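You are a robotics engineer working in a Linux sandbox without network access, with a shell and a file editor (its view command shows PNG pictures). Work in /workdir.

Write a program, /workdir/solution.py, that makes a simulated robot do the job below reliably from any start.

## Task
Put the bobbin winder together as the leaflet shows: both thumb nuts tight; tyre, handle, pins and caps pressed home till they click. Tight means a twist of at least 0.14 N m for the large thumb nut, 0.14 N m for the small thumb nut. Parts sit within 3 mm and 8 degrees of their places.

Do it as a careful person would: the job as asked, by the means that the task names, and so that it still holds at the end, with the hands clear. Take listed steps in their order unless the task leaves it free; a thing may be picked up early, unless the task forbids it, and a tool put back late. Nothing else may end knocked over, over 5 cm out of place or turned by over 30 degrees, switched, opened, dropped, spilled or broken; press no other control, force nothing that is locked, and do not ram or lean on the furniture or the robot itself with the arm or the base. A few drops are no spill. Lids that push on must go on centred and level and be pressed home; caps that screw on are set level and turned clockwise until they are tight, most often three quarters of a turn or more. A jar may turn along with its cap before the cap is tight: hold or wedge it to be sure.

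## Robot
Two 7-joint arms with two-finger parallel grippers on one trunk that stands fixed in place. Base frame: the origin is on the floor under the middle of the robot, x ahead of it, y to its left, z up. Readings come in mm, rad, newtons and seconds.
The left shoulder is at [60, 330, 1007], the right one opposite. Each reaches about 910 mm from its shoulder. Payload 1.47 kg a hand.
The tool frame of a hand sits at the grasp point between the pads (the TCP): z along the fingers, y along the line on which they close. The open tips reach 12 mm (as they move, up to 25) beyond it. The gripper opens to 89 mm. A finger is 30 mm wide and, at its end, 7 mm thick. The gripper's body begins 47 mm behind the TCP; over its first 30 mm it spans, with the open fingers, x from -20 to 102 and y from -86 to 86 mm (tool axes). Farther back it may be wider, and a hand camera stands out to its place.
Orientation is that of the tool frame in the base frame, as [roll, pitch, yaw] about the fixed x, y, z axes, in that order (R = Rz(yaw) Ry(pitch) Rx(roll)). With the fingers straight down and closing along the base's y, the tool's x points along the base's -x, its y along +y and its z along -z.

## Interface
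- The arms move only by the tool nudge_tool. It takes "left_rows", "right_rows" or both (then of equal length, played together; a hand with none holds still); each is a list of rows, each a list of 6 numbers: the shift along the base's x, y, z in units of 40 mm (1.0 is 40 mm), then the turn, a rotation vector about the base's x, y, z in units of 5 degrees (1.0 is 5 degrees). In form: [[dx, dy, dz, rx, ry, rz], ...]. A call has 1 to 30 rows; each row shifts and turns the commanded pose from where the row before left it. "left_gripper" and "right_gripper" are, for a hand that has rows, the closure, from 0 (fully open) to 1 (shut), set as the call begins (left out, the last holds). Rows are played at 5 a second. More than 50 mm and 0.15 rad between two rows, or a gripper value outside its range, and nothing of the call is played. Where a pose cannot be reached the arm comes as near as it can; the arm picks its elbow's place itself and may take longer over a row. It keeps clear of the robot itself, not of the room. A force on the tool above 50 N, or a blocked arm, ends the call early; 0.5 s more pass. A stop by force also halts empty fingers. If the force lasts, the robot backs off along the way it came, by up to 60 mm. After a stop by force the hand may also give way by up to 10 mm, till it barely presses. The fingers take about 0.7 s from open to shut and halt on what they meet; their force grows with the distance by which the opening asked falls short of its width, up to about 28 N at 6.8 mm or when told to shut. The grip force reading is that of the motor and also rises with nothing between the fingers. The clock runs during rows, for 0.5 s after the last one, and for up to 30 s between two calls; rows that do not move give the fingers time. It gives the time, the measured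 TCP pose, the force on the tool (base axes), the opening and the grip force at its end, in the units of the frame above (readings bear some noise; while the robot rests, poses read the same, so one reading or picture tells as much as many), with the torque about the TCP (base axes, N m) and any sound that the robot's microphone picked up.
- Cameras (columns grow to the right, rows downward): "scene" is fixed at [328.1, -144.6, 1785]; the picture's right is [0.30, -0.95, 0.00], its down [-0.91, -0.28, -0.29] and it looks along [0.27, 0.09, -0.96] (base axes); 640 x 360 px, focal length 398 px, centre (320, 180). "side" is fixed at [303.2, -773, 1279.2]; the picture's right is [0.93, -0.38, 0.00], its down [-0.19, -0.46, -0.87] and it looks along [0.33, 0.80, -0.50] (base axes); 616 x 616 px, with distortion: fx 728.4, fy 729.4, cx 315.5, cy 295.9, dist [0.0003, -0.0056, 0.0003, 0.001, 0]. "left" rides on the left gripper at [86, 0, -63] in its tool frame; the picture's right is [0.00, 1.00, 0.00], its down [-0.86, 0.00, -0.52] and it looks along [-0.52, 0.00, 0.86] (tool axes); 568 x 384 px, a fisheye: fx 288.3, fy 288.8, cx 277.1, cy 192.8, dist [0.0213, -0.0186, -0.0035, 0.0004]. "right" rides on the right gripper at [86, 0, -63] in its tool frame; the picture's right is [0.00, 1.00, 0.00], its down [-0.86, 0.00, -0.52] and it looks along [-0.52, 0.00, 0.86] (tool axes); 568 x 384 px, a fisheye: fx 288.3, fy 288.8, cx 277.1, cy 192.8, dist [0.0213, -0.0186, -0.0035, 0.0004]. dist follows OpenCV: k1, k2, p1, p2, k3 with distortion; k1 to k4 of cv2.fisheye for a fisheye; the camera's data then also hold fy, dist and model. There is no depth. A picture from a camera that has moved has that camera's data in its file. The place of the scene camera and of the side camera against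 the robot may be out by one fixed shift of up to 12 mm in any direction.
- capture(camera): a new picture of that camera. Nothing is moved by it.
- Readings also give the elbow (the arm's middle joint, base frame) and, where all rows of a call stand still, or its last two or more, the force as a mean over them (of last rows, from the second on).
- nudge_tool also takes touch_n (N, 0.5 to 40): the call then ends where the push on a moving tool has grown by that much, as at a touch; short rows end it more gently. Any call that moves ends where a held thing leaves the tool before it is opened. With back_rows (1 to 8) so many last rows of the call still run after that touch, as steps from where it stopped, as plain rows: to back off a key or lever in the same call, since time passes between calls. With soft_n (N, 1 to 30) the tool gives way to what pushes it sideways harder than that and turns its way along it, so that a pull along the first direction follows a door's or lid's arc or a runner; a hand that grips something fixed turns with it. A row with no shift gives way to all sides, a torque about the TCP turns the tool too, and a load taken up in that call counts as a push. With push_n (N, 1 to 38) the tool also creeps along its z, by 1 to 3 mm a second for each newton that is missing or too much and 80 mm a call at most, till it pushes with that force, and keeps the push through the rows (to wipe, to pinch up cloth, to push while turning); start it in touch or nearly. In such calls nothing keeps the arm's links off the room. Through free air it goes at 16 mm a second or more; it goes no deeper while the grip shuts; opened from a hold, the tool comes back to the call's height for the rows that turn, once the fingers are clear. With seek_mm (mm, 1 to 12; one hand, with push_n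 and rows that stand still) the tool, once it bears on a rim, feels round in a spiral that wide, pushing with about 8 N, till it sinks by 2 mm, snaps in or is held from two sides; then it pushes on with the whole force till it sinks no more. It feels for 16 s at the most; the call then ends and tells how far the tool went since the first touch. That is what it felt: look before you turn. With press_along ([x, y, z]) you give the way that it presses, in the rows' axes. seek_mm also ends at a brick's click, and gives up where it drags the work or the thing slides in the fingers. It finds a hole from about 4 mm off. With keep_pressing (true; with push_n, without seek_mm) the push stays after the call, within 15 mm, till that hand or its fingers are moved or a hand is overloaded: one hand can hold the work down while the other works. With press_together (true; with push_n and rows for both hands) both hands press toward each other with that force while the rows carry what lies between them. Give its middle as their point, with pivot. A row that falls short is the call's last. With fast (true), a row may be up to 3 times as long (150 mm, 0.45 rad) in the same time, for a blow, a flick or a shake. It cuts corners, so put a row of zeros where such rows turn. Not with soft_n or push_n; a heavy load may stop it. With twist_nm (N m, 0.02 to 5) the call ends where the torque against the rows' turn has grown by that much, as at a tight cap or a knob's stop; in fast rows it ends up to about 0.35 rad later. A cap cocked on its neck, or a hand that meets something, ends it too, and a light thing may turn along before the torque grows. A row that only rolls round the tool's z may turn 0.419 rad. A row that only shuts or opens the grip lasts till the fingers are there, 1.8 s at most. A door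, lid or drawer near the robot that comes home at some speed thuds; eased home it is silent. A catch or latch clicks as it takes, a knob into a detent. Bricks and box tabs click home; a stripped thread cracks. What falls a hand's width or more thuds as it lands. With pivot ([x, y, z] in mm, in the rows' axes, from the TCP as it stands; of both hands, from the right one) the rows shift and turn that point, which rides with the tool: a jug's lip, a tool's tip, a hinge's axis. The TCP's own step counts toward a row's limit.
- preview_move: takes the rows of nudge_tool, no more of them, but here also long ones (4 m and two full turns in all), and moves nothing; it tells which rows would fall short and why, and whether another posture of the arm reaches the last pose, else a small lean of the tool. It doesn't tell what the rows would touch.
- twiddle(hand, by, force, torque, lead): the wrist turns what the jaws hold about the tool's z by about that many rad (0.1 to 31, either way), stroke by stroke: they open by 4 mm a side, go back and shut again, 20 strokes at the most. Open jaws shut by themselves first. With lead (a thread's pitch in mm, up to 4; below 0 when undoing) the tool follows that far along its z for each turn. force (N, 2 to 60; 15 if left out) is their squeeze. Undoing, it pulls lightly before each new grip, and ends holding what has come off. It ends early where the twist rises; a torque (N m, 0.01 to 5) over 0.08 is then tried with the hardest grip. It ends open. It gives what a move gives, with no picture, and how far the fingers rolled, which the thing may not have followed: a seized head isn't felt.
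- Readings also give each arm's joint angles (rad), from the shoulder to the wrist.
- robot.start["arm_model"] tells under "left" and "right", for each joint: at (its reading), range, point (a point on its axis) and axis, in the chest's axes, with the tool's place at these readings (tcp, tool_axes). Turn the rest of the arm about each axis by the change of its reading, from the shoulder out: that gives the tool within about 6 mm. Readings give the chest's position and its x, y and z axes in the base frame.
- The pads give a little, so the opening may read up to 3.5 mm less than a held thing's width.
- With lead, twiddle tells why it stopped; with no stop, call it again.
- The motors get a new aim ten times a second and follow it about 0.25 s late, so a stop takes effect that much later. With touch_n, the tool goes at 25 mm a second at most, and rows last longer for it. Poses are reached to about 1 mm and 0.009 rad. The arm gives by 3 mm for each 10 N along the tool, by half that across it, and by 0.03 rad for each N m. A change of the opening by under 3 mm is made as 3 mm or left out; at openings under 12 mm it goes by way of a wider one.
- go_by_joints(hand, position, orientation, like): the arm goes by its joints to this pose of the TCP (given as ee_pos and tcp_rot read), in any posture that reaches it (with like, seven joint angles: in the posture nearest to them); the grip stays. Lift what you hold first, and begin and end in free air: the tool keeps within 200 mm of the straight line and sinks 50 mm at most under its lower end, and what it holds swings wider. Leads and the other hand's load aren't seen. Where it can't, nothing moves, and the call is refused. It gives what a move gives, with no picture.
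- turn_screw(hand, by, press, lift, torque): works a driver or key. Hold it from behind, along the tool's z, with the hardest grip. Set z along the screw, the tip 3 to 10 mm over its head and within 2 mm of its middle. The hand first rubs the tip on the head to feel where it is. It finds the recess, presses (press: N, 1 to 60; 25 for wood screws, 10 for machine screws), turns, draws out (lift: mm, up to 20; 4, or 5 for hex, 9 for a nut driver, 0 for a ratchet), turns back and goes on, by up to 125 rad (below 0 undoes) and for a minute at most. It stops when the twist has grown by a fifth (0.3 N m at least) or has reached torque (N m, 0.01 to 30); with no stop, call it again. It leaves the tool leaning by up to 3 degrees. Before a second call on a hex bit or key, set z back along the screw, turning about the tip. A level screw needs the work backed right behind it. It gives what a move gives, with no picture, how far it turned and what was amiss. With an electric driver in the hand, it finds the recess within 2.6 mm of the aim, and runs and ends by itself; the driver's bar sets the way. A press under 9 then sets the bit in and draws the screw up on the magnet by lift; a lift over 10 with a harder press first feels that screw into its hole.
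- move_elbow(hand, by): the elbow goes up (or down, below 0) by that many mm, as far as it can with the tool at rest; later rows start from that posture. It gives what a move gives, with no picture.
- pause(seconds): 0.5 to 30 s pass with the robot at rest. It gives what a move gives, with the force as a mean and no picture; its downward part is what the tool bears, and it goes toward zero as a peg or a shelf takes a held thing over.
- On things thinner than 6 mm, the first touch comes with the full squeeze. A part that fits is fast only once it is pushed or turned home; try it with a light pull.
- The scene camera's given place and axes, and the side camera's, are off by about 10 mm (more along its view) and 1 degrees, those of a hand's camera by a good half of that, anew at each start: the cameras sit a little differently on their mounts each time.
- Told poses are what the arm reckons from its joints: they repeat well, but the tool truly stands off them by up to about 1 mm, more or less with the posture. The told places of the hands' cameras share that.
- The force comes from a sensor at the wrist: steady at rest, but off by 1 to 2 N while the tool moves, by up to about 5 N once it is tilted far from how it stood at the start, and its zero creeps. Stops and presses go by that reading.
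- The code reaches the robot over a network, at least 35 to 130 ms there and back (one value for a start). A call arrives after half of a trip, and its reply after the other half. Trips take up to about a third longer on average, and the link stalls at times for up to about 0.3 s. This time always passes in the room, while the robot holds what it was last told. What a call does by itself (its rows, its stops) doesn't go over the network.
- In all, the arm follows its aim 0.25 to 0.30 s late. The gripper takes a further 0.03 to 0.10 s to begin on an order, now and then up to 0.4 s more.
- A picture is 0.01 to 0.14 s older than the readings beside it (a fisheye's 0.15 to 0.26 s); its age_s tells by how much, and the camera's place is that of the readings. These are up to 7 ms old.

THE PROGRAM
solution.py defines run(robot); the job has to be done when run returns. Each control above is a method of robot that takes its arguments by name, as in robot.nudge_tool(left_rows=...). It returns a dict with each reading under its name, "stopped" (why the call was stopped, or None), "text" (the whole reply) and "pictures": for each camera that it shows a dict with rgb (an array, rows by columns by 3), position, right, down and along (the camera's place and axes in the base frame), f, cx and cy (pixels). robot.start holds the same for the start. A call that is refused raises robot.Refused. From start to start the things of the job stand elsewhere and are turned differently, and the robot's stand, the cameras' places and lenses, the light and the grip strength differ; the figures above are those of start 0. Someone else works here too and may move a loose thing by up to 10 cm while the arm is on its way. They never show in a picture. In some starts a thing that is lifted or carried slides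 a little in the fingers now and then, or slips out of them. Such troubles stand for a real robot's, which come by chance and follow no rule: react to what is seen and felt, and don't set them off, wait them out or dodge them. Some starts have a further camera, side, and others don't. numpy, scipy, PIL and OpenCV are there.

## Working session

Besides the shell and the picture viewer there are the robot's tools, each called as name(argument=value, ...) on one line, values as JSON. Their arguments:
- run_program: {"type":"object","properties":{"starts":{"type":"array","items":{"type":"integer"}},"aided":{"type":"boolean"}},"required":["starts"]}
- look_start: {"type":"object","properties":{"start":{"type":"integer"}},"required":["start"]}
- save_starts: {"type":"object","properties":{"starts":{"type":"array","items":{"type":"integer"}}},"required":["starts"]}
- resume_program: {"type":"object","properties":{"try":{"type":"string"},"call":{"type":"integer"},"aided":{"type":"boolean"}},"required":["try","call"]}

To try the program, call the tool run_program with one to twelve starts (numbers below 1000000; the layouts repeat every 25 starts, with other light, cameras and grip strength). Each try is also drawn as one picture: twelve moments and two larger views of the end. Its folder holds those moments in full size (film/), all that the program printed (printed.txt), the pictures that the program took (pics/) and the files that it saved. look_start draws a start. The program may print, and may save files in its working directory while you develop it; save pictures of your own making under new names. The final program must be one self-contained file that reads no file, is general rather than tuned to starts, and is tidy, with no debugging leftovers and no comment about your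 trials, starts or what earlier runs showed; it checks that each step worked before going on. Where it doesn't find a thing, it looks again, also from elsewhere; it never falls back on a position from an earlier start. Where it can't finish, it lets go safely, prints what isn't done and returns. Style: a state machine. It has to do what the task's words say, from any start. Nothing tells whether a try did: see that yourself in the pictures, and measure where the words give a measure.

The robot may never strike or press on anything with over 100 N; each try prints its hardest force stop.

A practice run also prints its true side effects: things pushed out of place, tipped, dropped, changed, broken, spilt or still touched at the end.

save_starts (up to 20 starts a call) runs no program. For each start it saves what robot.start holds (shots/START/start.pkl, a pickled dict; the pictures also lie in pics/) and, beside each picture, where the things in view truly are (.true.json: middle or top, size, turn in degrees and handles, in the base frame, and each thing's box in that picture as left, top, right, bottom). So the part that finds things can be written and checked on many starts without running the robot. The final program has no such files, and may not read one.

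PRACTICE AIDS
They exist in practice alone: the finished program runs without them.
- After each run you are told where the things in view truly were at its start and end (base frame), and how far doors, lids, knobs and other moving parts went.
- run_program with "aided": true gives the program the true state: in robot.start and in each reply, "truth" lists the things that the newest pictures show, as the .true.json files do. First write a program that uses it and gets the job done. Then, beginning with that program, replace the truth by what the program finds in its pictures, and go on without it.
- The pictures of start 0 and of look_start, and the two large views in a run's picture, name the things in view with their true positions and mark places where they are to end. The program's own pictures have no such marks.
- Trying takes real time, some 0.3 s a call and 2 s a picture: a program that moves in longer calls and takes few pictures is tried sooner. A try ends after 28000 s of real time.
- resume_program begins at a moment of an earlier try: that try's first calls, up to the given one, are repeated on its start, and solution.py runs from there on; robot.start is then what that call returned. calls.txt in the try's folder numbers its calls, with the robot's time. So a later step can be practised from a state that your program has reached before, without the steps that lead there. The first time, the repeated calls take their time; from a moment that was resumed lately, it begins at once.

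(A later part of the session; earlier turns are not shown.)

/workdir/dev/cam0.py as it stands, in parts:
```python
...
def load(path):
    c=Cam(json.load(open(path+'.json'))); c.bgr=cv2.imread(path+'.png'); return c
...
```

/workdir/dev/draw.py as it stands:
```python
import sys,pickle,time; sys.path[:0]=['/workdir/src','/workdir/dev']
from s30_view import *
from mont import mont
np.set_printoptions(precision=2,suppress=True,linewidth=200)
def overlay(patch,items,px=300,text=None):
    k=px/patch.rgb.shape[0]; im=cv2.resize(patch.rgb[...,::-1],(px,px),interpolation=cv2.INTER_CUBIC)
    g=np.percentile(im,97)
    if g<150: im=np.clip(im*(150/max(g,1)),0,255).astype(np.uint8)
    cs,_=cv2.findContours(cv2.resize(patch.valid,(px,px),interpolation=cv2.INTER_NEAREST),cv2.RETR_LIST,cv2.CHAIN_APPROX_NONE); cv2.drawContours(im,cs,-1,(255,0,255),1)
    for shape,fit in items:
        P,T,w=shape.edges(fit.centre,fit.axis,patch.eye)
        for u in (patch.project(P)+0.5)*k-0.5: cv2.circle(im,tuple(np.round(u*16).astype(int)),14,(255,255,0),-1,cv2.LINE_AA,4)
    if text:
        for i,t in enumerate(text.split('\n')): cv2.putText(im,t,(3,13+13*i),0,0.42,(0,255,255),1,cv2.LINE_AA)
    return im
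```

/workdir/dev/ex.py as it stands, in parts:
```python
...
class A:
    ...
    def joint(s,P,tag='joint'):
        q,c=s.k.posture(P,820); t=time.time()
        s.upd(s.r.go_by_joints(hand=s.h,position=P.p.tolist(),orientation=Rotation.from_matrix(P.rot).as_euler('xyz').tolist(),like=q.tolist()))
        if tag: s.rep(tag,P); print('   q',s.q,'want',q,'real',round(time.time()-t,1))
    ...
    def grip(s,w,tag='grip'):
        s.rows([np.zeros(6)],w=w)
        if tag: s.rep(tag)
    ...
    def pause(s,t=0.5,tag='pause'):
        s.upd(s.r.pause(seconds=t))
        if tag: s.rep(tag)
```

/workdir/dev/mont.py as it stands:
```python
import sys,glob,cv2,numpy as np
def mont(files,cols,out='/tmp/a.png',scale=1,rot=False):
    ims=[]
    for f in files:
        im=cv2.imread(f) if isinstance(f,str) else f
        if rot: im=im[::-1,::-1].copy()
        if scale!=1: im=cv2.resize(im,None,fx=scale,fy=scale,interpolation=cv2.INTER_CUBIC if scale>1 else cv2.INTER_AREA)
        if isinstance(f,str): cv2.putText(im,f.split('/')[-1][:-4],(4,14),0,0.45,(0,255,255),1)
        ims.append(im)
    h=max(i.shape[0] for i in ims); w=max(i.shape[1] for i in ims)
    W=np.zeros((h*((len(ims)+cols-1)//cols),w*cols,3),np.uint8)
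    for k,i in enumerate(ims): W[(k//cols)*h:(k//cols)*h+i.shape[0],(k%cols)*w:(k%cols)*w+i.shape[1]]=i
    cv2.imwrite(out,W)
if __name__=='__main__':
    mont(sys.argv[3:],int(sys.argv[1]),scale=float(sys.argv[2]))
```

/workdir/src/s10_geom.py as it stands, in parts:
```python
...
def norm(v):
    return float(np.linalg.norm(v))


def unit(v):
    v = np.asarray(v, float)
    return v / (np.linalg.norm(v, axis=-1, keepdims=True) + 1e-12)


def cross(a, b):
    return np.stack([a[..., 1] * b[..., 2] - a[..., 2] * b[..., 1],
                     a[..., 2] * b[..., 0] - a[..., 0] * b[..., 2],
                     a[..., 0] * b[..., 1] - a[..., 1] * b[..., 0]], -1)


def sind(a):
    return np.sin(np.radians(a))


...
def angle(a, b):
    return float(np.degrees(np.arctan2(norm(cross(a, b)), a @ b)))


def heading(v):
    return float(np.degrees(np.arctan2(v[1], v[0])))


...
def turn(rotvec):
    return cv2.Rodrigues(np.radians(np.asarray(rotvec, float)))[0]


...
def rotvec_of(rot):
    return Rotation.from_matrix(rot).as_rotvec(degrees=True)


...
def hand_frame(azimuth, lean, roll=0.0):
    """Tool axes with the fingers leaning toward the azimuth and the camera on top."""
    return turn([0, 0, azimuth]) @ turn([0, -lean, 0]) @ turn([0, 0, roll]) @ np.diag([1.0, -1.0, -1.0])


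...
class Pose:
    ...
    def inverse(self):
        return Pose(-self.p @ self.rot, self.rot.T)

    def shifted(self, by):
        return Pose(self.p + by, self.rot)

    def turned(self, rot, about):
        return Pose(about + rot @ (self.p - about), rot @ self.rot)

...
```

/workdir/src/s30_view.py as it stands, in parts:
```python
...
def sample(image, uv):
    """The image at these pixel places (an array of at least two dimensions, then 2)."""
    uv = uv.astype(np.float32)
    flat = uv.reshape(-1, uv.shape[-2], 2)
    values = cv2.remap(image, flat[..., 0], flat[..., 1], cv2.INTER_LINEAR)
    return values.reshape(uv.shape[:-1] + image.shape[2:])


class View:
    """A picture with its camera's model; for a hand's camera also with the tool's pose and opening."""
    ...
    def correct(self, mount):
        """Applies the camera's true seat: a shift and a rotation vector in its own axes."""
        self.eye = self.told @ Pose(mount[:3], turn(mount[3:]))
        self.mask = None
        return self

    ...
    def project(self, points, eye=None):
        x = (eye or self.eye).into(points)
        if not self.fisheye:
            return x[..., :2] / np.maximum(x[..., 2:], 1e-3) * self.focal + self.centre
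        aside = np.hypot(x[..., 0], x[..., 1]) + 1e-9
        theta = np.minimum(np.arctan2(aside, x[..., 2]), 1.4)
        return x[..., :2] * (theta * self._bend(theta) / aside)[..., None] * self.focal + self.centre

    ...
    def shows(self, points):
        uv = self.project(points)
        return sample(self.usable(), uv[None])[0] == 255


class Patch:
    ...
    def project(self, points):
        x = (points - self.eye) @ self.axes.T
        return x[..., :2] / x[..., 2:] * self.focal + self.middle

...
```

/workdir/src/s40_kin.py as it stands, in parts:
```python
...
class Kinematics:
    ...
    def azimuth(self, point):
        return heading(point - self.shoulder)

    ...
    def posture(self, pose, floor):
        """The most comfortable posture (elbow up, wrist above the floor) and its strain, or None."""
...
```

View /tmp/a.png

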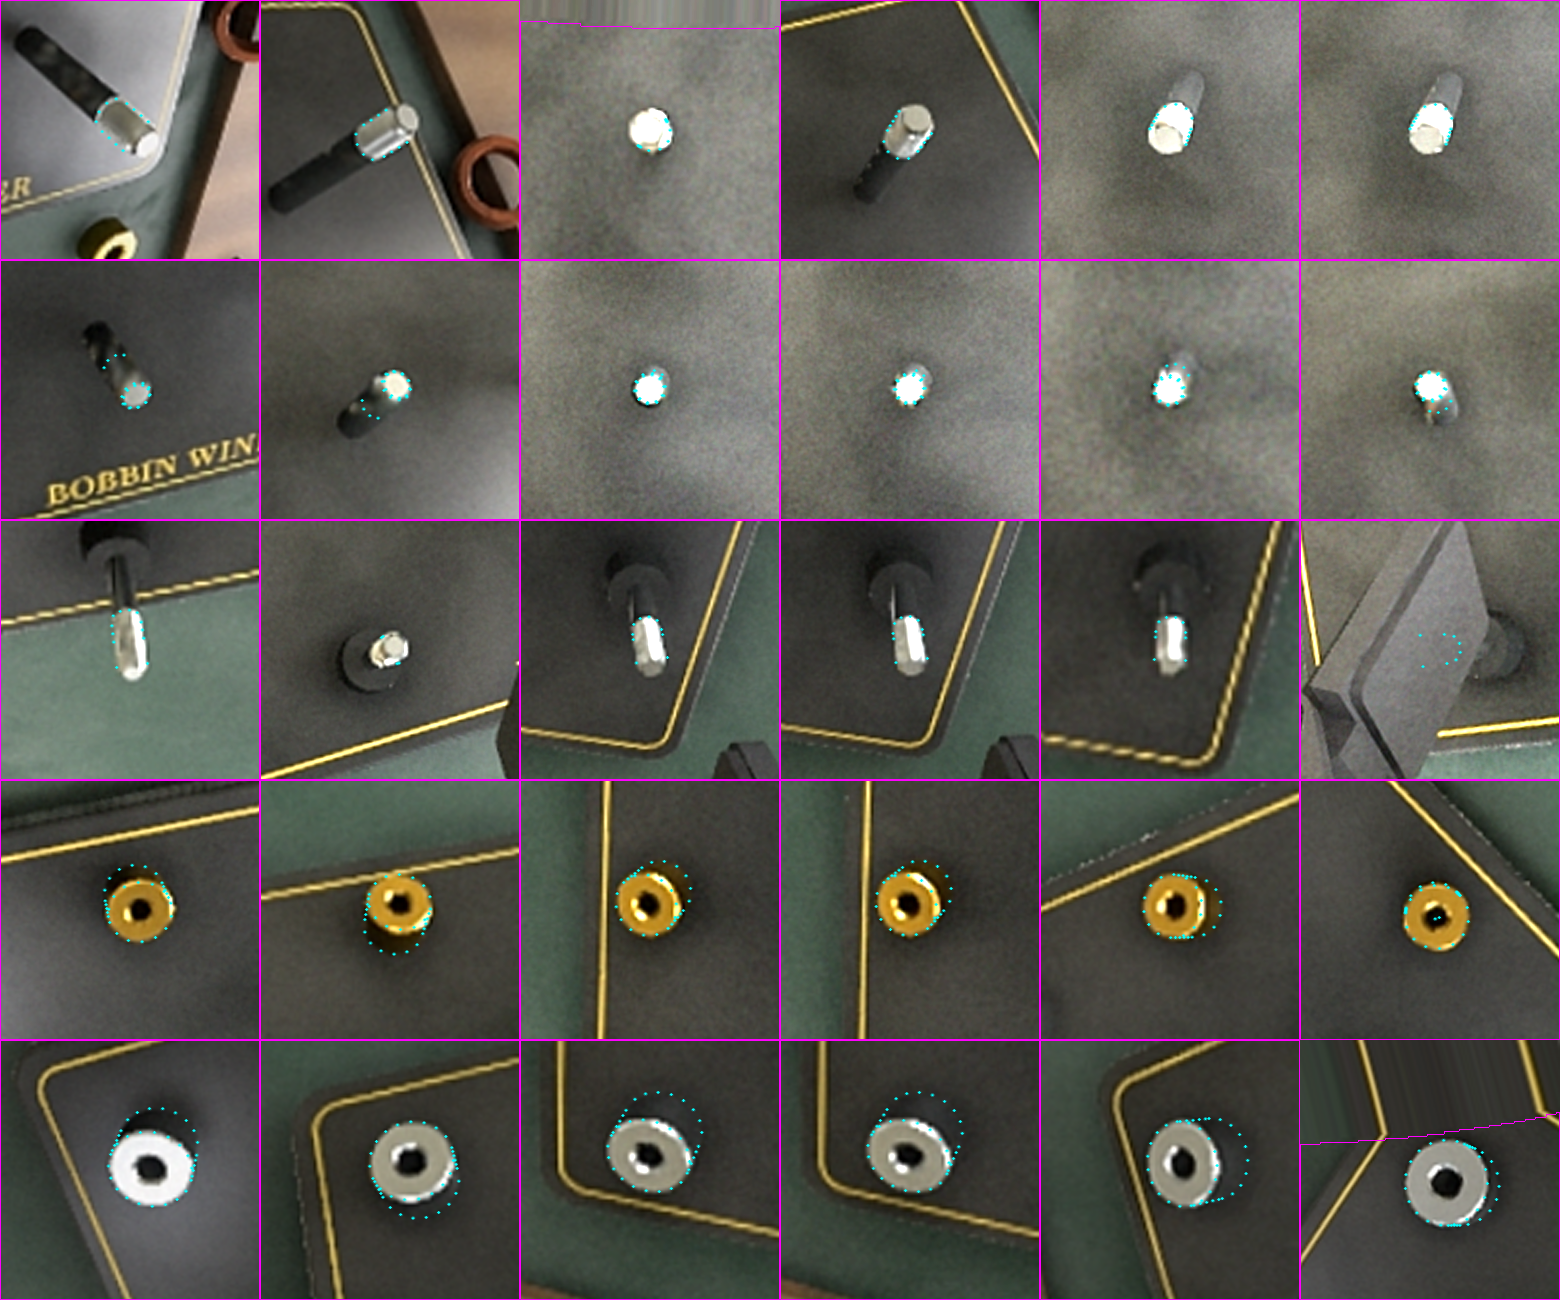

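```bash
cd /workdir/dev; cat >> draw.py <<'E'
def profile(view,foot,axis,r,z0,z1,s=7,gain=1.0):
    foot=np.array(foot,float); e=unit(cross(axis,view.eye.p-foot))
    rs=np.arange(-r,r,1/s); zs=np.arange(z1,z0,-1/s)
    uv=view.project(foot+rs[None,:,None]*e+zs[:,None,None]*axis).astype(np.float32)
    im=cv2.remap(view.rgb,uv[...,0],uv[...,1],cv2.INTER_CUBIC)[...,::-1].astype(float); im=np.clip(255*(im/255*gain)**0.7,0,255).astype(np.uint8); g=im.copy()
    for v in range(-100,101,5):
        if -r<v<r: x=int((v+r)*s); cv2.line(g,(x,0),(x,9999),(255,255,0),1)
        if z0<v<z1: y=int((z1-v)*s); cv2.line(g,(0,y),(9999,y),(255,255,0),1); cv2.putText(im,str(v),(1,y-1),0,0.38,(0,0,255),1)
    im=cv2.addWeighted(im,0.8,g,0.2,0); cv2.putText(im,'%.0f'%angle(view.eye.p-foot,axis),(im.shape[1]-26,12),0,0.4,(0,255,255),1)
    return im
E
cat > /tmp/t.py <<'E'
import sys; sys.path.insert(0,'/workdir/dev')
from dims import *
views=pickle.load(open('/tmp/baseviews.pkl','rb'))
ims=[]
for xy in ((0,-60),(0,.5),(-32,58),(40,40),(30,92)):
    c=np.r_[xy,0.]; vs=sorted([v for v in views if v.shows(np.array([c,c+[0,0,45]])).all()],key=lambda v:-sind(angle(v.eye.p-c,UP))/norm(v.eye.p-c))
    ims+=[profile(v,c,UP,13,-8,58,6.5) for v in vs[:2]]
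mont(ims,10)
E
python3 /tmp/t.py
```

```text
(no output)
```

View /tmp/a.png

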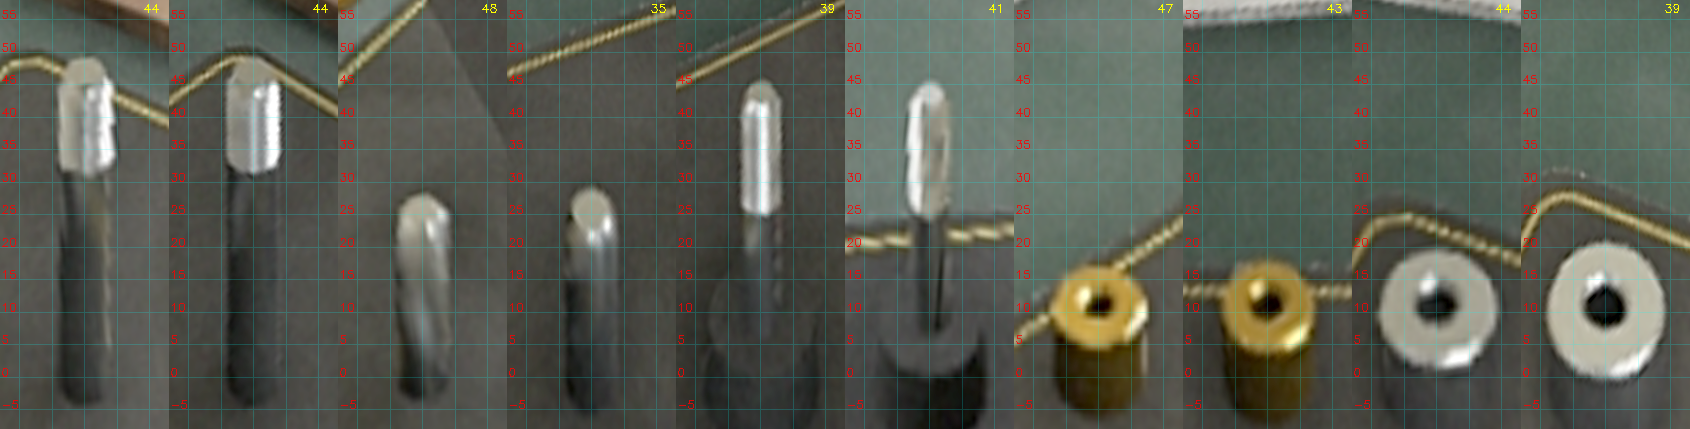

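```bash
cd /workdir; df -h . | tail -1; du -sh runs; cat > src/s35_base.py <<'E'
from s30_view import *
# ----------------------------------------------------------------------------
# The winder's base: its gold line tells where a camera is
# ----------------------------------------------------------------------------

BASE_HALF = np.array([60.0, 120.0])
BASE_THICK = 16.0
LINE_HALF = np.array([53.8, 113.73])


def gold_line():
    """Points along the straight stretches of the line, and their tangents, in the frame of the base's top."""
    points, tangents = [], []
    for axis, count in ((0, 22), (1, 46)):
        along = np.eye(3)[axis]
        for side in (1, -1):
            spots = np.linspace(-1, 1, count)[:, None] * (LINE_HALF[axis] - 9) * along
            points.append(spots + side * LINE_HALF[1 - axis] * np.eye(3)[1 - axis])
            tangents.append(np.tile(along, (count, 1)))
    return np.concatenate(points), np.concatenate(tangents)


LINE_POINTS, LINE_TANGENTS = gold_line()


def goldness(rgb):
    tone = np.log(rgb.astype(np.float32) + 25)
    return tone[..., 0] + tone[..., 1] - 1.5 * tone[..., 2]


def ground_grid(x_range, y_range, z, cell):
    """Points of a level grid; rows run along x, columns along y."""
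    x, y = np.arange(*x_range, cell), np.arange(*y_range, cell)
    return np.stack(np.broadcast_arrays(x[:, None], y[None, :], float(z)), -1)


def search_base(views, z):
    """A rough pose of the base's top from the line in these views, and how well the line stands out there."""
    cell = 2.0
    grid = ground_grid((350, 1000), (-500, 500), z, cell)
    votes, dark, count = (np.zeros(grid.shape[:2], np.float32) for _ in range(3))
    for view in views:
        uv = view.project(grid)
        usable = sample(view.usable(), uv) == 255
        gold = cv2.GaussianBlur(goldness(view.rgb), (0, 0), 0.7)
        ridge = cv2.morphologyEx(gold, cv2.MORPH_TOPHAT, np.ones((7, 7), np.uint8))
        votes += np.clip(sample(cv2.dilate(ridge, np.ones((3, 3), np.uint8)), uv) - 0.12, 0, 0.35) * usable
        colour = sample(cv2.blur(view.rgb, (5, 5)), uv).astype(np.float32) + 10
        dark += (np.ptp(colour, axis=2) < 0.17 * colour.max(2)) * (colour.max(2) < 150) * usable
        count += usable
    votes = cv2.GaussianBlur(votes / np.maximum(count, 1), (0, 0), 1.2)
    dark /= np.maximum(count, 1)
    middle = int(135 / cell)
    best = (-np.inf, None)
    for yaw in range(-90, 90, 2):
        masks = np.zeros((2, 2 * middle + 1, 2 * middle + 1), np.float32)
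        corners = np.array([[1, 1], [1, -1], [-1, -1], [-1, 1]]) * LINE_HALF
        for mask, size, thickness in ((masks[0], 1.0, 1), (masks[1], 0.85, -1)):
            outline = (corners * size @ turn([0, 0, yaw])[:2, :2].T)[:, ::-1] / cell + middle
            cv2.drawContours(mask, [np.round(outline).astype(np.int32)], 0, 1.0, thickness)
            mask /= mask.sum()
        score = cv2.filter2D(votes, -1, masks[0] - masks[1]) * cv2.filter2D(dark + 0.1, -1, masks[1])
        spot = np.unravel_index(score.argmax(), score.shape)
        if score[spot] > best[0]:
            best = (score[spot], Pose(grid[spot], turn([0, 0, yaw])))
    return best[1], best[0]


def trace_line(view, base, reach, eye=None):
    """Finds the line near where it is expected: which points were found, their pixel places and normals."""
    points = base.out(LINE_POINTS)
    uv = view.project(points, eye)
    along = unit(view.project(points + LINE_TANGENTS @ base.rot.T, eye) - uv)
    normals = np.c_[-along[:, 1], along[:, 0]]
    steps = np.arange(-reach - 4, reach + 4.1, 0.5)
    lines = uv[:, None] + normals[:, None] * steps[:, None]
    gold = goldness(view.rgb)
    value = sum(sample(gold, lines + shift * along[:, None]) for shift in (-2, 0, 2)) / 3
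    value = ndimage.gaussian_filter1d(value, 1.5, axis=1)
    ridge = value[:, 8:-8] - np.maximum(value[:, :-16], value[:, 16:])
    rows, peak = np.arange(len(uv)), ridge.argmax(1) + 8
    before, here, after = (value[rows, peak + k] for k in (-1, 0, 1))
    fine = np.clip(0.5 * (before - after) / np.minimum(before - 2 * here + after, -1e-9), -1, 1)
    found = uv + normals * (steps[peak] + 0.5 * fine)[:, None]
    good = (ridge.max(1) > 0.13) & (sample(view.usable(), found[None])[0] == 255)
    return good, found[good], normals[good]


def line_misses(view, base, eye, traced):
    good, found, normals = traced
    return ((view.project(base.out(LINE_POINTS[good]), eye) - found) * normals).sum(1)


def base_in_view(view, base, reaches=(9, 4, 2), sure=(1.5, 0.25)):
    """The base's pose as this one view sees it, and on how many points of the line that rests."""
    shift, pivot = np.zeros(6), view.eye.p

    def moved(x):
        return base.turned(turn(x[3:]), pivot).shifted(x[:3])

    misses = np.zeros(0)
    for reach in reaches:
        traced = trace_line(view, moved(shift), reach)
        softness = 0.1 * reach
        shift = least_squares(lambda x: np.r_[line_misses(view, moved(x), view.eye, traced) / softness,
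                                              x / np.repeat(sure, 3)], shift, loss='cauchy', max_nfev=12).x
        misses = line_misses(view, moved(shift), view.eye, traced)
    return moved(shift), int((np.abs(misses) < 0.4).sum())


def calibrate(views, base):
    """The camera's seat on its hand and the base's pose, from views in which the line is seen from many sides."""
    def unpack(x):
        return Pose(x[:3], turn(x[3:6])), Pose(x[6:9], turn([0, 0, x[9]]))

    x = np.r_[np.zeros(6), base.p, heading(base.rot[:, 0])]
    for reach in (22, 12, 6, 4):
        seat, base = unpack(x)
        traced = [trace_line(view, base, reach, view.told @ seat) for view in views]

        def misses(y):
            seat, base = unpack(y)
            lines = [line_misses(view, base, view.told @ seat, line) for view, line in zip(views, traced)]
            return np.r_[np.concatenate(lines) / max(0.15 * reach, 0.8), y[:3] / 6, y[3:6] / 0.7]

        x = least_squares(misses, x, loss='cauchy', max_nfev=15).x
    base = unpack(x)[1]
    seen = [base_in_view(view.correct(x[:6]), base, (4, 2, 2), (4, 1.5)) for view in views]
    pairs = [(view, pose.inverse() @ view.eye) for view, (pose, count) in zip(views, seen) if count > 45]

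    def gaps(y):
        seat, base = unpack(y)
        rows = [y[:3] / 6, y[3:6] / 0.7]
        for view, eye in pairs:
            told, true = view.told @ seat, base @ eye
            rows += [(told.p - true.p) / 0.4, rotvec_of(told.rot @ true.rot.T) / 0.1]
        return np.concatenate(rows)

    answer = least_squares(gaps, x, loss='soft_l1', f_scale=2.0)
    trusted = len(pairs) >= 4 and np.median(np.abs(answer.fun)) < 1.6
    return answer.x[:6], unpack(answer.x)[1], trusted
E
cat > solution.py <<'E'
import sys; sys.path.insert(0,'/workdir/dev')
from ex import *
from s35_base import *
def run(robot):
    arms={h:A(robot,h) for h in ('left','right')}; sg={'left':1,'right':-1}
    park=lambda h:Pose(np.array([400,sg[h]*480,1020.]),hand_frame(sg[h]*20,0))
    first=[View(robot.start['pictures'][h],arms[h].P,arms[h].w) for h in arms]
    base,sc=search_base(first,756); print('base',base.p,heading(base.rot[:,0]),sc)
    for h in arms: arms[h].joint(park(h),tag=None); arms[h].grip(0,tag=None)
    log={'truth':{}}
    def view(a):
        a.pause(tag=None); o=robot.capture(camera=a.h)
        for t in o.get('truth',[]): log['truth'][t['name'],tuple(t['centre'])]=t
        return View(o['pictures'][a.h],a.P,a.w)
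    def aim(P,R,d): return Pose(P-R@np.array([-.517,0,.856])*d-R@np.array([86,0,-63.]),R)
    for h,a in arms.items():
        vs=[]
        for dy,lean,roll,d in ((0,31,0,230),(40,20,70,200),(40,15,130,190),(0,48,0,200),(40,20,-70,200),(40,15,-130,190),(50,15,0,190)):
            T=base.p+[0,sg[h]*dy,0]
            for extra in range(0,30,5):
                P=aim(T,hand_frame(a.k.azimuth(T),lean+extra,roll),d); P.p[2]=max(P.p[2],856)
                if a.k.posture(P,820)[0] is not None: break
            else: print('skip',h,lean,roll); continue
            a.joint(P,tag=None); vs.append(view(a))
        t=time.time(); m,b,ok=calibrate(vs,base); print(h,m,b.p,heading(b.rot[:,0]),ok,time.time()-t)
        sv=[]
        for i,dy in enumerate((60,200,340,480)):
            for dx in (-170,-50,70)[::1 if i%2==0 else -1]:
                T=np.array([base.p[0]+dx,base.p[1]+sg[h]*dy,740]); P=aim(T,hand_frame(a.k.azimuth(T)*0.5,31),220)
                if a.k.posture(P,820)[0] is None: print('skip survey',h,T); continue
                a.joint(P,tag=None); sv.append(view(a).correct(m))
        log[h]=dict(calib=vs,survey=sv,mount=m,base=b)
        a.joint(park(h),tag=None)
    for h in arms:
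        for v in log[h]['calib']+log[h]['survey']: v.mask=None
    pickle.dump(log,open('log.pkl','wb'))
E
cat > /tmp/t.py <<'E'
import sys; sys.path.insert(0,'/workdir/dev')
from ex import *
from s35_base import *
for i in range(12):
    s=pickle.load(open(f'/workdir/shots/{i}/start.pkl','rb'))
    vs=[View(s['pictures'][h],Pose(np.array(s[h+'_ee_pos']),Rotation.from_euler('xyz',s[h+'_tcp_rot']).as_matrix())) for h in ('left','right')]
    out=[]
    for v in (vs,vs[:1],vs[1:],[View(s['pictures']['scene'])]):
        t=time.time(); b,sc=search_base(v,756); out.append('%s %4.0f %.3f'%(b.p[:2],heading(b.rot[:,0]),sc))
    print(i,*out,round(time.time()-t,2),sep=' | ')
E
python3 /tmp/t.py
```

```text
/dev/vda        252G  1.6G   80G   2% /
129M	runs
0 | [740.  84.]    0 0.184 | [738.  84.]    0 0.236 | [810.  26.]  -90 0.065 | [728.  74.]    0 0.292 | 0.86
1 | [742. -14.]    0 0.233 | [742. -14.]    0 0.225 | [740. -14.]    0 0.124 | [748. -22.]    0 0.291 | 0.82
2 | [ 558. -348.]    0 0.012 | [ 530. -336.]    0 0.041 | [758.  -2.]    0 0.017 | [744. -10.]    0 0.222 | 0.87
3 | [734.  90.]    4 0.127 | [614. 186.]    6 0.099 | [738.  88.]    2 0.084 | [724.  82.]    0 0.255 | 0.89
4 | [740. -10.]    0 0.202 | [742. -10.]    2 0.137 | [738. -12.]    0 0.123 | [724. -22.]    0 0.262 | 0.87
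5 | [748.  -4.]    8 0.105 | [754. -18.]    4 0.111 | [738.  -4.]    2 0.114 | [754.  -2.]    0 0.270 | 0.87
6 | [ 534. -500.]    0 0.057 | [626.  38.]    2 0.084 | [612.  18.]    4 0.089 | [760. -12.]    0 0.299 | 0.88
7 | [746.  -8.]    0 0.190 | [750. -10.]    2 0.078 | [744.  -6.]    0 0.062 | [760.   8.]    0 0.322 | 0.89
8 | [690.  42.]    4 0.105 | [998.  12.]  -90 0.047 | [694.  44.]    4 0.135 | [ 980. -122.]  -90 0.068 | 0.91
9 | [746.  84.]    0 0.210 | [746.  86.]    0 0.234 | [732.  84.]    0 0.024 | [746.  92.]    0 0.145 | 0.92
10 | [738. -56.]    0 0.229 | [630. -76.]    0 0.083 | [738. -56.]    0 0.122 | [746. -78.]    0 0.282 | 0.98
11 | [732.  84.]    2 0.169 | [728.  84.]    0 0.189 | [978.  14.]  -38 0.048 | [722.  90.]    2 0.303 | 0.91
```

```bash
cd /workdir; python3 - <<'E'
s=open('solution.py').read()
s=s.replace("""    first=[View(robot.start['pictures'][h],arms[h].P,arms[h].w) for h in arms]
    base,sc=search_base(first,756); print('base',base.p,heading(base.rot[:,0]),sc)
""","")
s=s.replace("""    for h,a in arms.items():
        vs=[]""","""    first=[]
    for h,a in arms.items():
        T=np.array([680,sg[h]*130,756.]); a.joint(aim(T,hand_frame(0,31),380),tag=None); first.append(view(a)); a.joint(park(h),tag=None)
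    base,sc=search_base(first,756); print('base',base.p,heading(base.rot[:,0]),sc); log['first']=first
    for h,a in arms.items():
        vs=[]""")
open('solution.py','w').write(s)
E
cp solution.py dev/collect.py
```

```text
(no output)
```

run_program(starts=[0,1,2], aided=true)

```text
start 0: the program ran to its end; ended at 145 s after 128 calls; force stops 0; side effects: none; picture: runs/006_start0/film.png
truly, at the start (base frame, mm): brass spacer middle [837.0, -165.0, 745.0], turned 104.0 degrees; brass spacer middle [639.0, -25.0, 745.0], turned 78.0 degrees; bobbin spindle middle [713.0, -350.0, 761.0], turned -34.0 degrees; brass bobbin middle [832.0, -23.0, 746.0], turned -97.0 degrees; drive wheel middle [619.0, -377.0, 753.0], turned -7.0 degrees; tension disc middle [607.0, 302.0, 758.0], turned -94.0 degrees; tension disc middle [611.0, 362.0, 758.0], turned -94.0 degrees; tension spring middle [532.0, 410.0, 746.0], turned -57.0 degrees; felt pad middle [683.0, 312.0, 758.0], turned -94.0 degrees; cotton spool middle [782.0, 376.0, 769.0], turned -94.0 degrees; rubber tyre middle [728.0, -62.0, 751.0], turned 151.0 degrees; bobbin cap middle [672.0, -160.0, 755.0], turned -90.0 degrees; large thumb nut middle [566.0, -35.0, 747.0], turned -174.0 degrees; crank handle middle [590.0, 64.0, 749.0], turned 62.0 degrees; small thumb nut middle [723.0, 452.0, 754.0], turned -116.0 degrees; spool pin middle [751.0, 336.0, 756.0], turned 168.0 degrees
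truly, at the end (base frame, mm): brass spacer middle [837.0, -165.0, 745.0], turned 104.0 degrees; brass spacer middle [639.0, -25.0, 745.0], turned 78.0 degrees; bobbin spindle middle [713.0, -350.0, 761.0], turned -34.0 degrees; brass bobbin middle [832.0, -23.0, 746.0], turned -97.0 degrees; drive wheel middle [619.0, -377.0, 753.0], turned -7.0 degrees; tension disc middle [607.0, 302.0, 758.0], turned -94.0 degrees; tension disc middle [611.0, 362.0, 758.0], turned -94.0 degrees; tension spring middle [532.0, 410.0, 746.0], turned -57.0 degrees; felt pad middle [683.0, 312.0, 758.0], turned -94.0 degrees; cotton spool middle [782.0, 376.0, 769.0], turned -94.0 degrees; rubber tyre middle [728.0, -62.0, 751.0], turned 151.0 degrees; bobbin cap middle [672.0, -160.0, 755.0], turned -90.0 degrees; large thumb nut middle [566.0, -35.0, 747.0], turned -174.0 degrees; crank handle middle [590.0, 64.0, 749.0], turned 62.0 degrees; small thumb nut middle [723.0, 452.0, 754.0], turned -116.0 degrees; spool pin middle [751.0, 336.0, 756.0], turned 168.0 degrees
base [734.  96. 756.] 0.0 0.21306467
left [ 3.38  0.14  1.61  0.06  0.21 -0.73] [736.9   89.72 757.27] 0.18179164078523533 True 0.261366605758667
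right [ 1.71 -5.61 -0.33  0.17  0.52 -0.18] [736.76  90.   757.38] -0.03767087809934986 True 0.244354248046875

start 1: the program ran to its end; ended at 147 s after 128 calls; force stops 0; side effects: none; picture: runs/006_start1/film.png
truly, at the start (base frame, mm): brass spacer middle [760.0, -270.0, 753.0], turned 30.0 degrees; brass spacer middle [775.0, -224.0, 753.0], turned 119.0 degrees; bobbin spindle middle [589.0, 28.0, 761.0], turned 120.0 degrees; brass bobbin middle [624.0, -390.0, 754.0], turned -103.0 degrees; drive wheel middle [759.0, -408.0, 761.0], turned -166.0 degrees; tension disc middle [607.0, 179.0, 758.0], turned -92.0 degrees; tension disc middle [608.0, 239.0, 758.0], turned -92.0 degrees; tension spring middle [688.0, 337.0, 754.0], turned -14.0 degrees; felt pad middle [682.0, 192.0, 758.0], turned -91.0 degrees; cotton spool middle [779.0, 259.0, 769.0], turned -92.0 degrees; rubber tyre middle [627.0, -98.0, 744.0], turned 155.0 degrees; bobbin cap middle [668.0, -270.0, 755.0], turned -88.0 degrees; large thumb nut middle [570.0, -235.0, 755.0], turned 62.0 degrees; crank handle middle [811.0, -182.0, 756.0], turned -12.0 degrees; small thumb nut middle [736.0, 429.0, 746.0], turned 125.0 degrees; spool pin middle [728.0, 171.0, 756.0], turned 59.0 degrees
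truly, at the end (base frame, mm): brass spacer middle [760.0, -270.0, 753.0], turned 30.0 degrees; brass spacer middle [775.0, -224.0, 753.0], turned 119.0 degrees; bobbin spindle middle [589.0, 28.0, 761.0], turned 120.0 degrees; brass bobbin middle [624.0, -390.0, 754.0], turned -103.0 degrees; drive wheel middle [759.0, -408.0, 761.0], turned -166.0 degrees; tension disc middle [607.0, 179.0, 758.0], turned -92.0 degrees; tension disc middle [608.0, 239.0, 758.0], turned -92.0 degrees; tension spring middle [688.0, 337.0, 754.0], turned -14.0 degrees; felt pad middle [682.0, 192.0, 758.0], turned -91.0 degrees; cotton spool middle [779.0, 259.0, 769.0], turned -92.0 degrees; rubber tyre middle [627.0, -98.0, 744.0], turned 155.0 degrees; bobbin cap middle [668.0, -270.0, 755.0], turned -88.0 degrees; large thumb nut middle [570.0, -235.0, 755.0], turned 62.0 degrees; crank handle middle [811.0, -182.0, 756.0], turned -12.0 degrees; small thumb nut middle [736.0, 429.0, 746.0], turned 125.0 degrees; spool pin middle [728.0, 171.0, 756.0], turned 59.0 degrees
base [742.  -6. 756.] 0.0 0.15377793
left [ 3.43 -2.73 -5.24 -0.11 -0.15 -0.36] [736.56 -10.52 757.47] -0.10429048131183662 True 0.23824548721313477
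right [ 3.71  2.24  5.39 -0.18 -0.14 -0.31] [736.65  -9.42 757.17] -0.33508763924350876 True 0.25949668884277344

start 2: the program ran to its end; ended at 149 s after 128 calls; force stops 0; side effects: none; picture: runs/006_start2/film.png
truly, at the start (base frame, mm): brass spacer middle [640.0, -291.0, 753.0], turned -76.0 degrees; brass spacer middle [563.0, 43.0, 745.0], turned -168.0 degrees; bobbin spindle middle [587.0, -441.0, 749.0], turned 12.0 degrees; brass bobbin middle [532.0, -241.0, 746.0], turned 19.0 degrees; drive wheel middle [806.0, -366.0, 761.0], turned 86.0 degrees; tension disc middle [604.0, 189.0, 758.0], turned -91.0 degrees; tension disc middle [605.0, 249.0, 758.0], turned -91.0 degrees; tension spring middle [662.0, 471.0, 746.0], turned 168.0 degrees; felt pad middle [679.0, 203.0, 758.0], turned -91.0 degrees; cotton spool middle [775.0, 273.0, 769.0], turned -91.0 degrees; rubber tyre middle [682.0, -439.0, 744.0], turned -17.0 degrees; bobbin cap middle [672.0, -260.0, 755.0], turned -90.0 degrees; large thumb nut middle [720.0, -249.0, 755.0], turned 149.0 degrees; crank handle middle [816.0, 11.0, 748.0], turned 89.0 degrees; small thumb nut middle [768.0, 221.0, 754.0], turned 33.0 degrees; spool pin middle [529.0, 270.0, 748.0], turned -133.0 degrees
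truly, at the end (base frame, mm): brass spacer middle [640.0, -291.0, 753.0], turned -76.0 degrees; brass spacer middle [563.0, 43.0, 745.0], turned -168.0 degrees; bobbin spindle middle [587.0, -441.0, 749.0], turned 12.0 degrees; brass bobbin middle [532.0, -241.0, 746.0], turned 19.0 degrees; drive wheel middle [806.0, -366.0, 761.0], turned 86.0 degrees; tension disc middle [604.0, 189.0, 758.0], turned -91.0 degrees; tension disc middle [605.0, 249.0, 758.0], turned -91.0 degrees; tension spring middle [662.0, 471.0, 746.0], turned 168.0 degrees; felt pad middle [679.0, 203.0, 758.0], turned -91.0 degrees; cotton spool middle [775.0, 273.0, 769.0], turned -91.0 degrees; rubber tyre middle [682.0, -439.0, 744.0], turned -17.0 degrees; bobbin cap middle [672.0, -260.0, 755.0], turned -90.0 degrees; large thumb nut middle [720.0, -249.0, 755.0], turned 149.0 degrees; crank handle middle [816.0, 11.0, 748.0], turned 89.0 degrees; small thumb nut middle [768.0, 221.0, 754.0], turned 33.0 degrees; spool pin middle [529.0, 270.0, 748.0], turned -133.0 degrees
base [722. -12. 756.] 0.0 0.029516827
left [-3.79  4.45  2.06 -0.3  -0.6   0.49] [735.75 -10.68 757.07] -0.16736228732765024 True 0.25618910789489746
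right [-0.04 -9.39 -1.47  0.64  0.1  -0.  ] [736.71 -10.57 756.83] -0.25411263073029405 True 0.2687861919403076
```

```bash
cd /workdir; ls runs; tail -n 20 runs/*_start[12]/printed.txt | cut -c1-200
```

```text
002_start0
003_start0
004_start0
005_start0
006_start0
006_start1
006_start2
==> runs/006_start1/printed.txt <==
base [742.  -6. 756.] 0.0 0.15377793
left [ 3.43 -2.73 -5.24 -0.11 -0.15 -0.36] [736.56 -10.52 757.47] -0.10429048131183662 True 0.23824548721313477
right [ 3.71  2.24  5.39 -0.18 -0.14 -0.31] [736.65  -9.42 757.17] -0.33508763924350876 True 0.25949668884277344

==> runs/006_start2/printed.txt <==
base [722. -12. 756.] 0.0 0.029516827
left [-3.79  4.45  2.06 -0.3  -0.6   0.49] [735.75 -10.68 757.07] -0.16736228732765024 True 0.25618910789489746
right [-0.04 -9.39 -1.47  0.64  0.1  -0.  ] [736.71 -10.57 756.83] -0.25411263073029405 True 0.2687861919403076
```

```bash
cd /workdir && ls -la . src dev runs shots && wc -l src/* dev/*.py && cat src/s10_geom.py src/s20_shape.py
```

```text
.:
total 36
drwxr-xr-x  8 agent agent 4096 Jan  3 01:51 .
drwxr-xr-x 22 root  root  4096 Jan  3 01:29 ..
drwxr-xr-x  3 agent agent 4096 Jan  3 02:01 dev
drwxr-xr-x  2 agent agent 4096 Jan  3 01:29 pics
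drwxr-xr-x  9 agent agent 4096 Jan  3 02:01 runs
drwxr-xr-x 14 agent agent 4096 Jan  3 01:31 shots
-rw-r--r--  1 agent agent 2149 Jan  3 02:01 solution.py
drwxr-xr-x  3 agent agent 4096 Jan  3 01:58 src
drwxr-xr-x  3 agent agent 4096 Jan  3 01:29 start0

dev:
total 56
drwxr-xr-x 3 agent agent 4096 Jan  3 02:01 .
drwxr-xr-x 8 agent agent 4096 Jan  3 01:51 ..
drwxr-xr-x 2 agent agent 4096 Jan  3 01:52 __pycache__
-rw-r--r-- 1 agent agent 2556 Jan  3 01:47 ba0.py
-rw-r--r-- 1 agent agent  735 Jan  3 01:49 ba1.py
-rw-r--r-- 1 agent agent 2646 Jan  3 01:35 base0.py
-rw-r--r-- 1 agent agent 1589 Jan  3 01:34 cam0.py
-rw-r--r-- 1 agent agent 2149 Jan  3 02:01 collect.py
-rw-r--r-- 1 agent agent  975 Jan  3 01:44 crops.py
-rw-r--r-- 1 agent agent 1857 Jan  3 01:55 dims.py
-rw-r--r-- 1 agent agent 1729 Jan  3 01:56 draw.py
-rw-r--r-- 1 agent agent 2237 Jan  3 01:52 ex.py
-rw-r--r-- 1 agent agent  815 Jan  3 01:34 kin0.py
-rw-r--r-- 1 agent agent  803 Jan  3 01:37 mont.py

runs:
total 36
drwxr-xr-x 9 agent agent 4096 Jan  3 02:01 .
drwxr-xr-x 8 agent agent 4096 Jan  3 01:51 ..
drwxr-xr-x 4 agent agent 4096 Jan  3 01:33 002_start0
drwxr-xr-x 4 agent agent 4096 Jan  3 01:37 003_start0
drwxr-xr-x 4 agent agent 4096 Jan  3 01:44 004_start0
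drwxr-xr-x 4 agent agent 4096 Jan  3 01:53 005_start0
drwxr-xr-x 4 agent agent 4096 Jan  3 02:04 006_start0
drwxr-xr-x 4 agent agent 4096 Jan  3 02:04 006_start1
drwxr-xr-x 4 agent agent 4096 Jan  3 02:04 006_start2

shots:
total 56
drwxr-xr-x 14 agent agent 4096 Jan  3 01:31 .
drwxr-xr-x  8 agent agent 4096 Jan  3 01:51 ..
drwxr-xr-x  3 agent agent 4096 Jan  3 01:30 0
drwxr-xr-x  3 agent agent 4096 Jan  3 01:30 1
drwxr-xr-x  3 agent agent 4096 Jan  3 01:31 10
drwxr-xr-x  3 agent agent 4096 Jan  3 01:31 11
drwxr-xr-x  3 agent agent 4096 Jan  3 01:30 2
drwxr-xr-x  3 agent agent 4096 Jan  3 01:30 3
drwxr-xr-x  3 agent agent 4096 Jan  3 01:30 4
drwxr-xr-x  3 agent agent 4096 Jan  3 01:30 5
drwxr-xr-x  3 agent agent 4096 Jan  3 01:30 6
drwxr-xr-x  3 agent agent 4096 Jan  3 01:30 7
drwxr-xr-x  3 agent agent 4096 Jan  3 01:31 8
drwxr-xr-x  3 agent agent 4096 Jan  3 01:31 9

src:
total 52
drwxr-xr-x 3 agent agent  4096 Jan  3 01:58 .
drwxr-xr-x 8 agent agent  4096 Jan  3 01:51 ..
drwxr-xr-x 2 agent agent  4096 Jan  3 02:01 __pycache__
-rw-r--r-- 1 agent agent  2882 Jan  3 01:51 s10_geom.py
-rw-r--r-- 1 agent agent  5755 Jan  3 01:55 s20_shape.py
-rw-r--r-- 1 agent agent 10043 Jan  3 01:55 s30_view.py
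-rw-r--r-- 1 agent agent  6658 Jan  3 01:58 s35_base.py
-rw-r--r-- 1 agent agent  4759 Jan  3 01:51 s40_kin.py
      0 src/__pycache__
    109 src/s10_geom.py
    110 src/s20_shape.py
    198 src/s30_view.py
    141 src/s35_base.py
     99 src/s40_kin.py
     41 dev/ba0.py
     12 dev/ba1.py
     44 dev/base0.py
     32 dev/cam0.py
     38 dev/collect.py
     15 dev/crops.py
     29 dev/dims.py
     25 dev/draw.py
     33 dev/ex.py
     16 dev/kin0.py
     15 dev/mont.py
    957 totalwc: src/__pycache__: Is a directory
```

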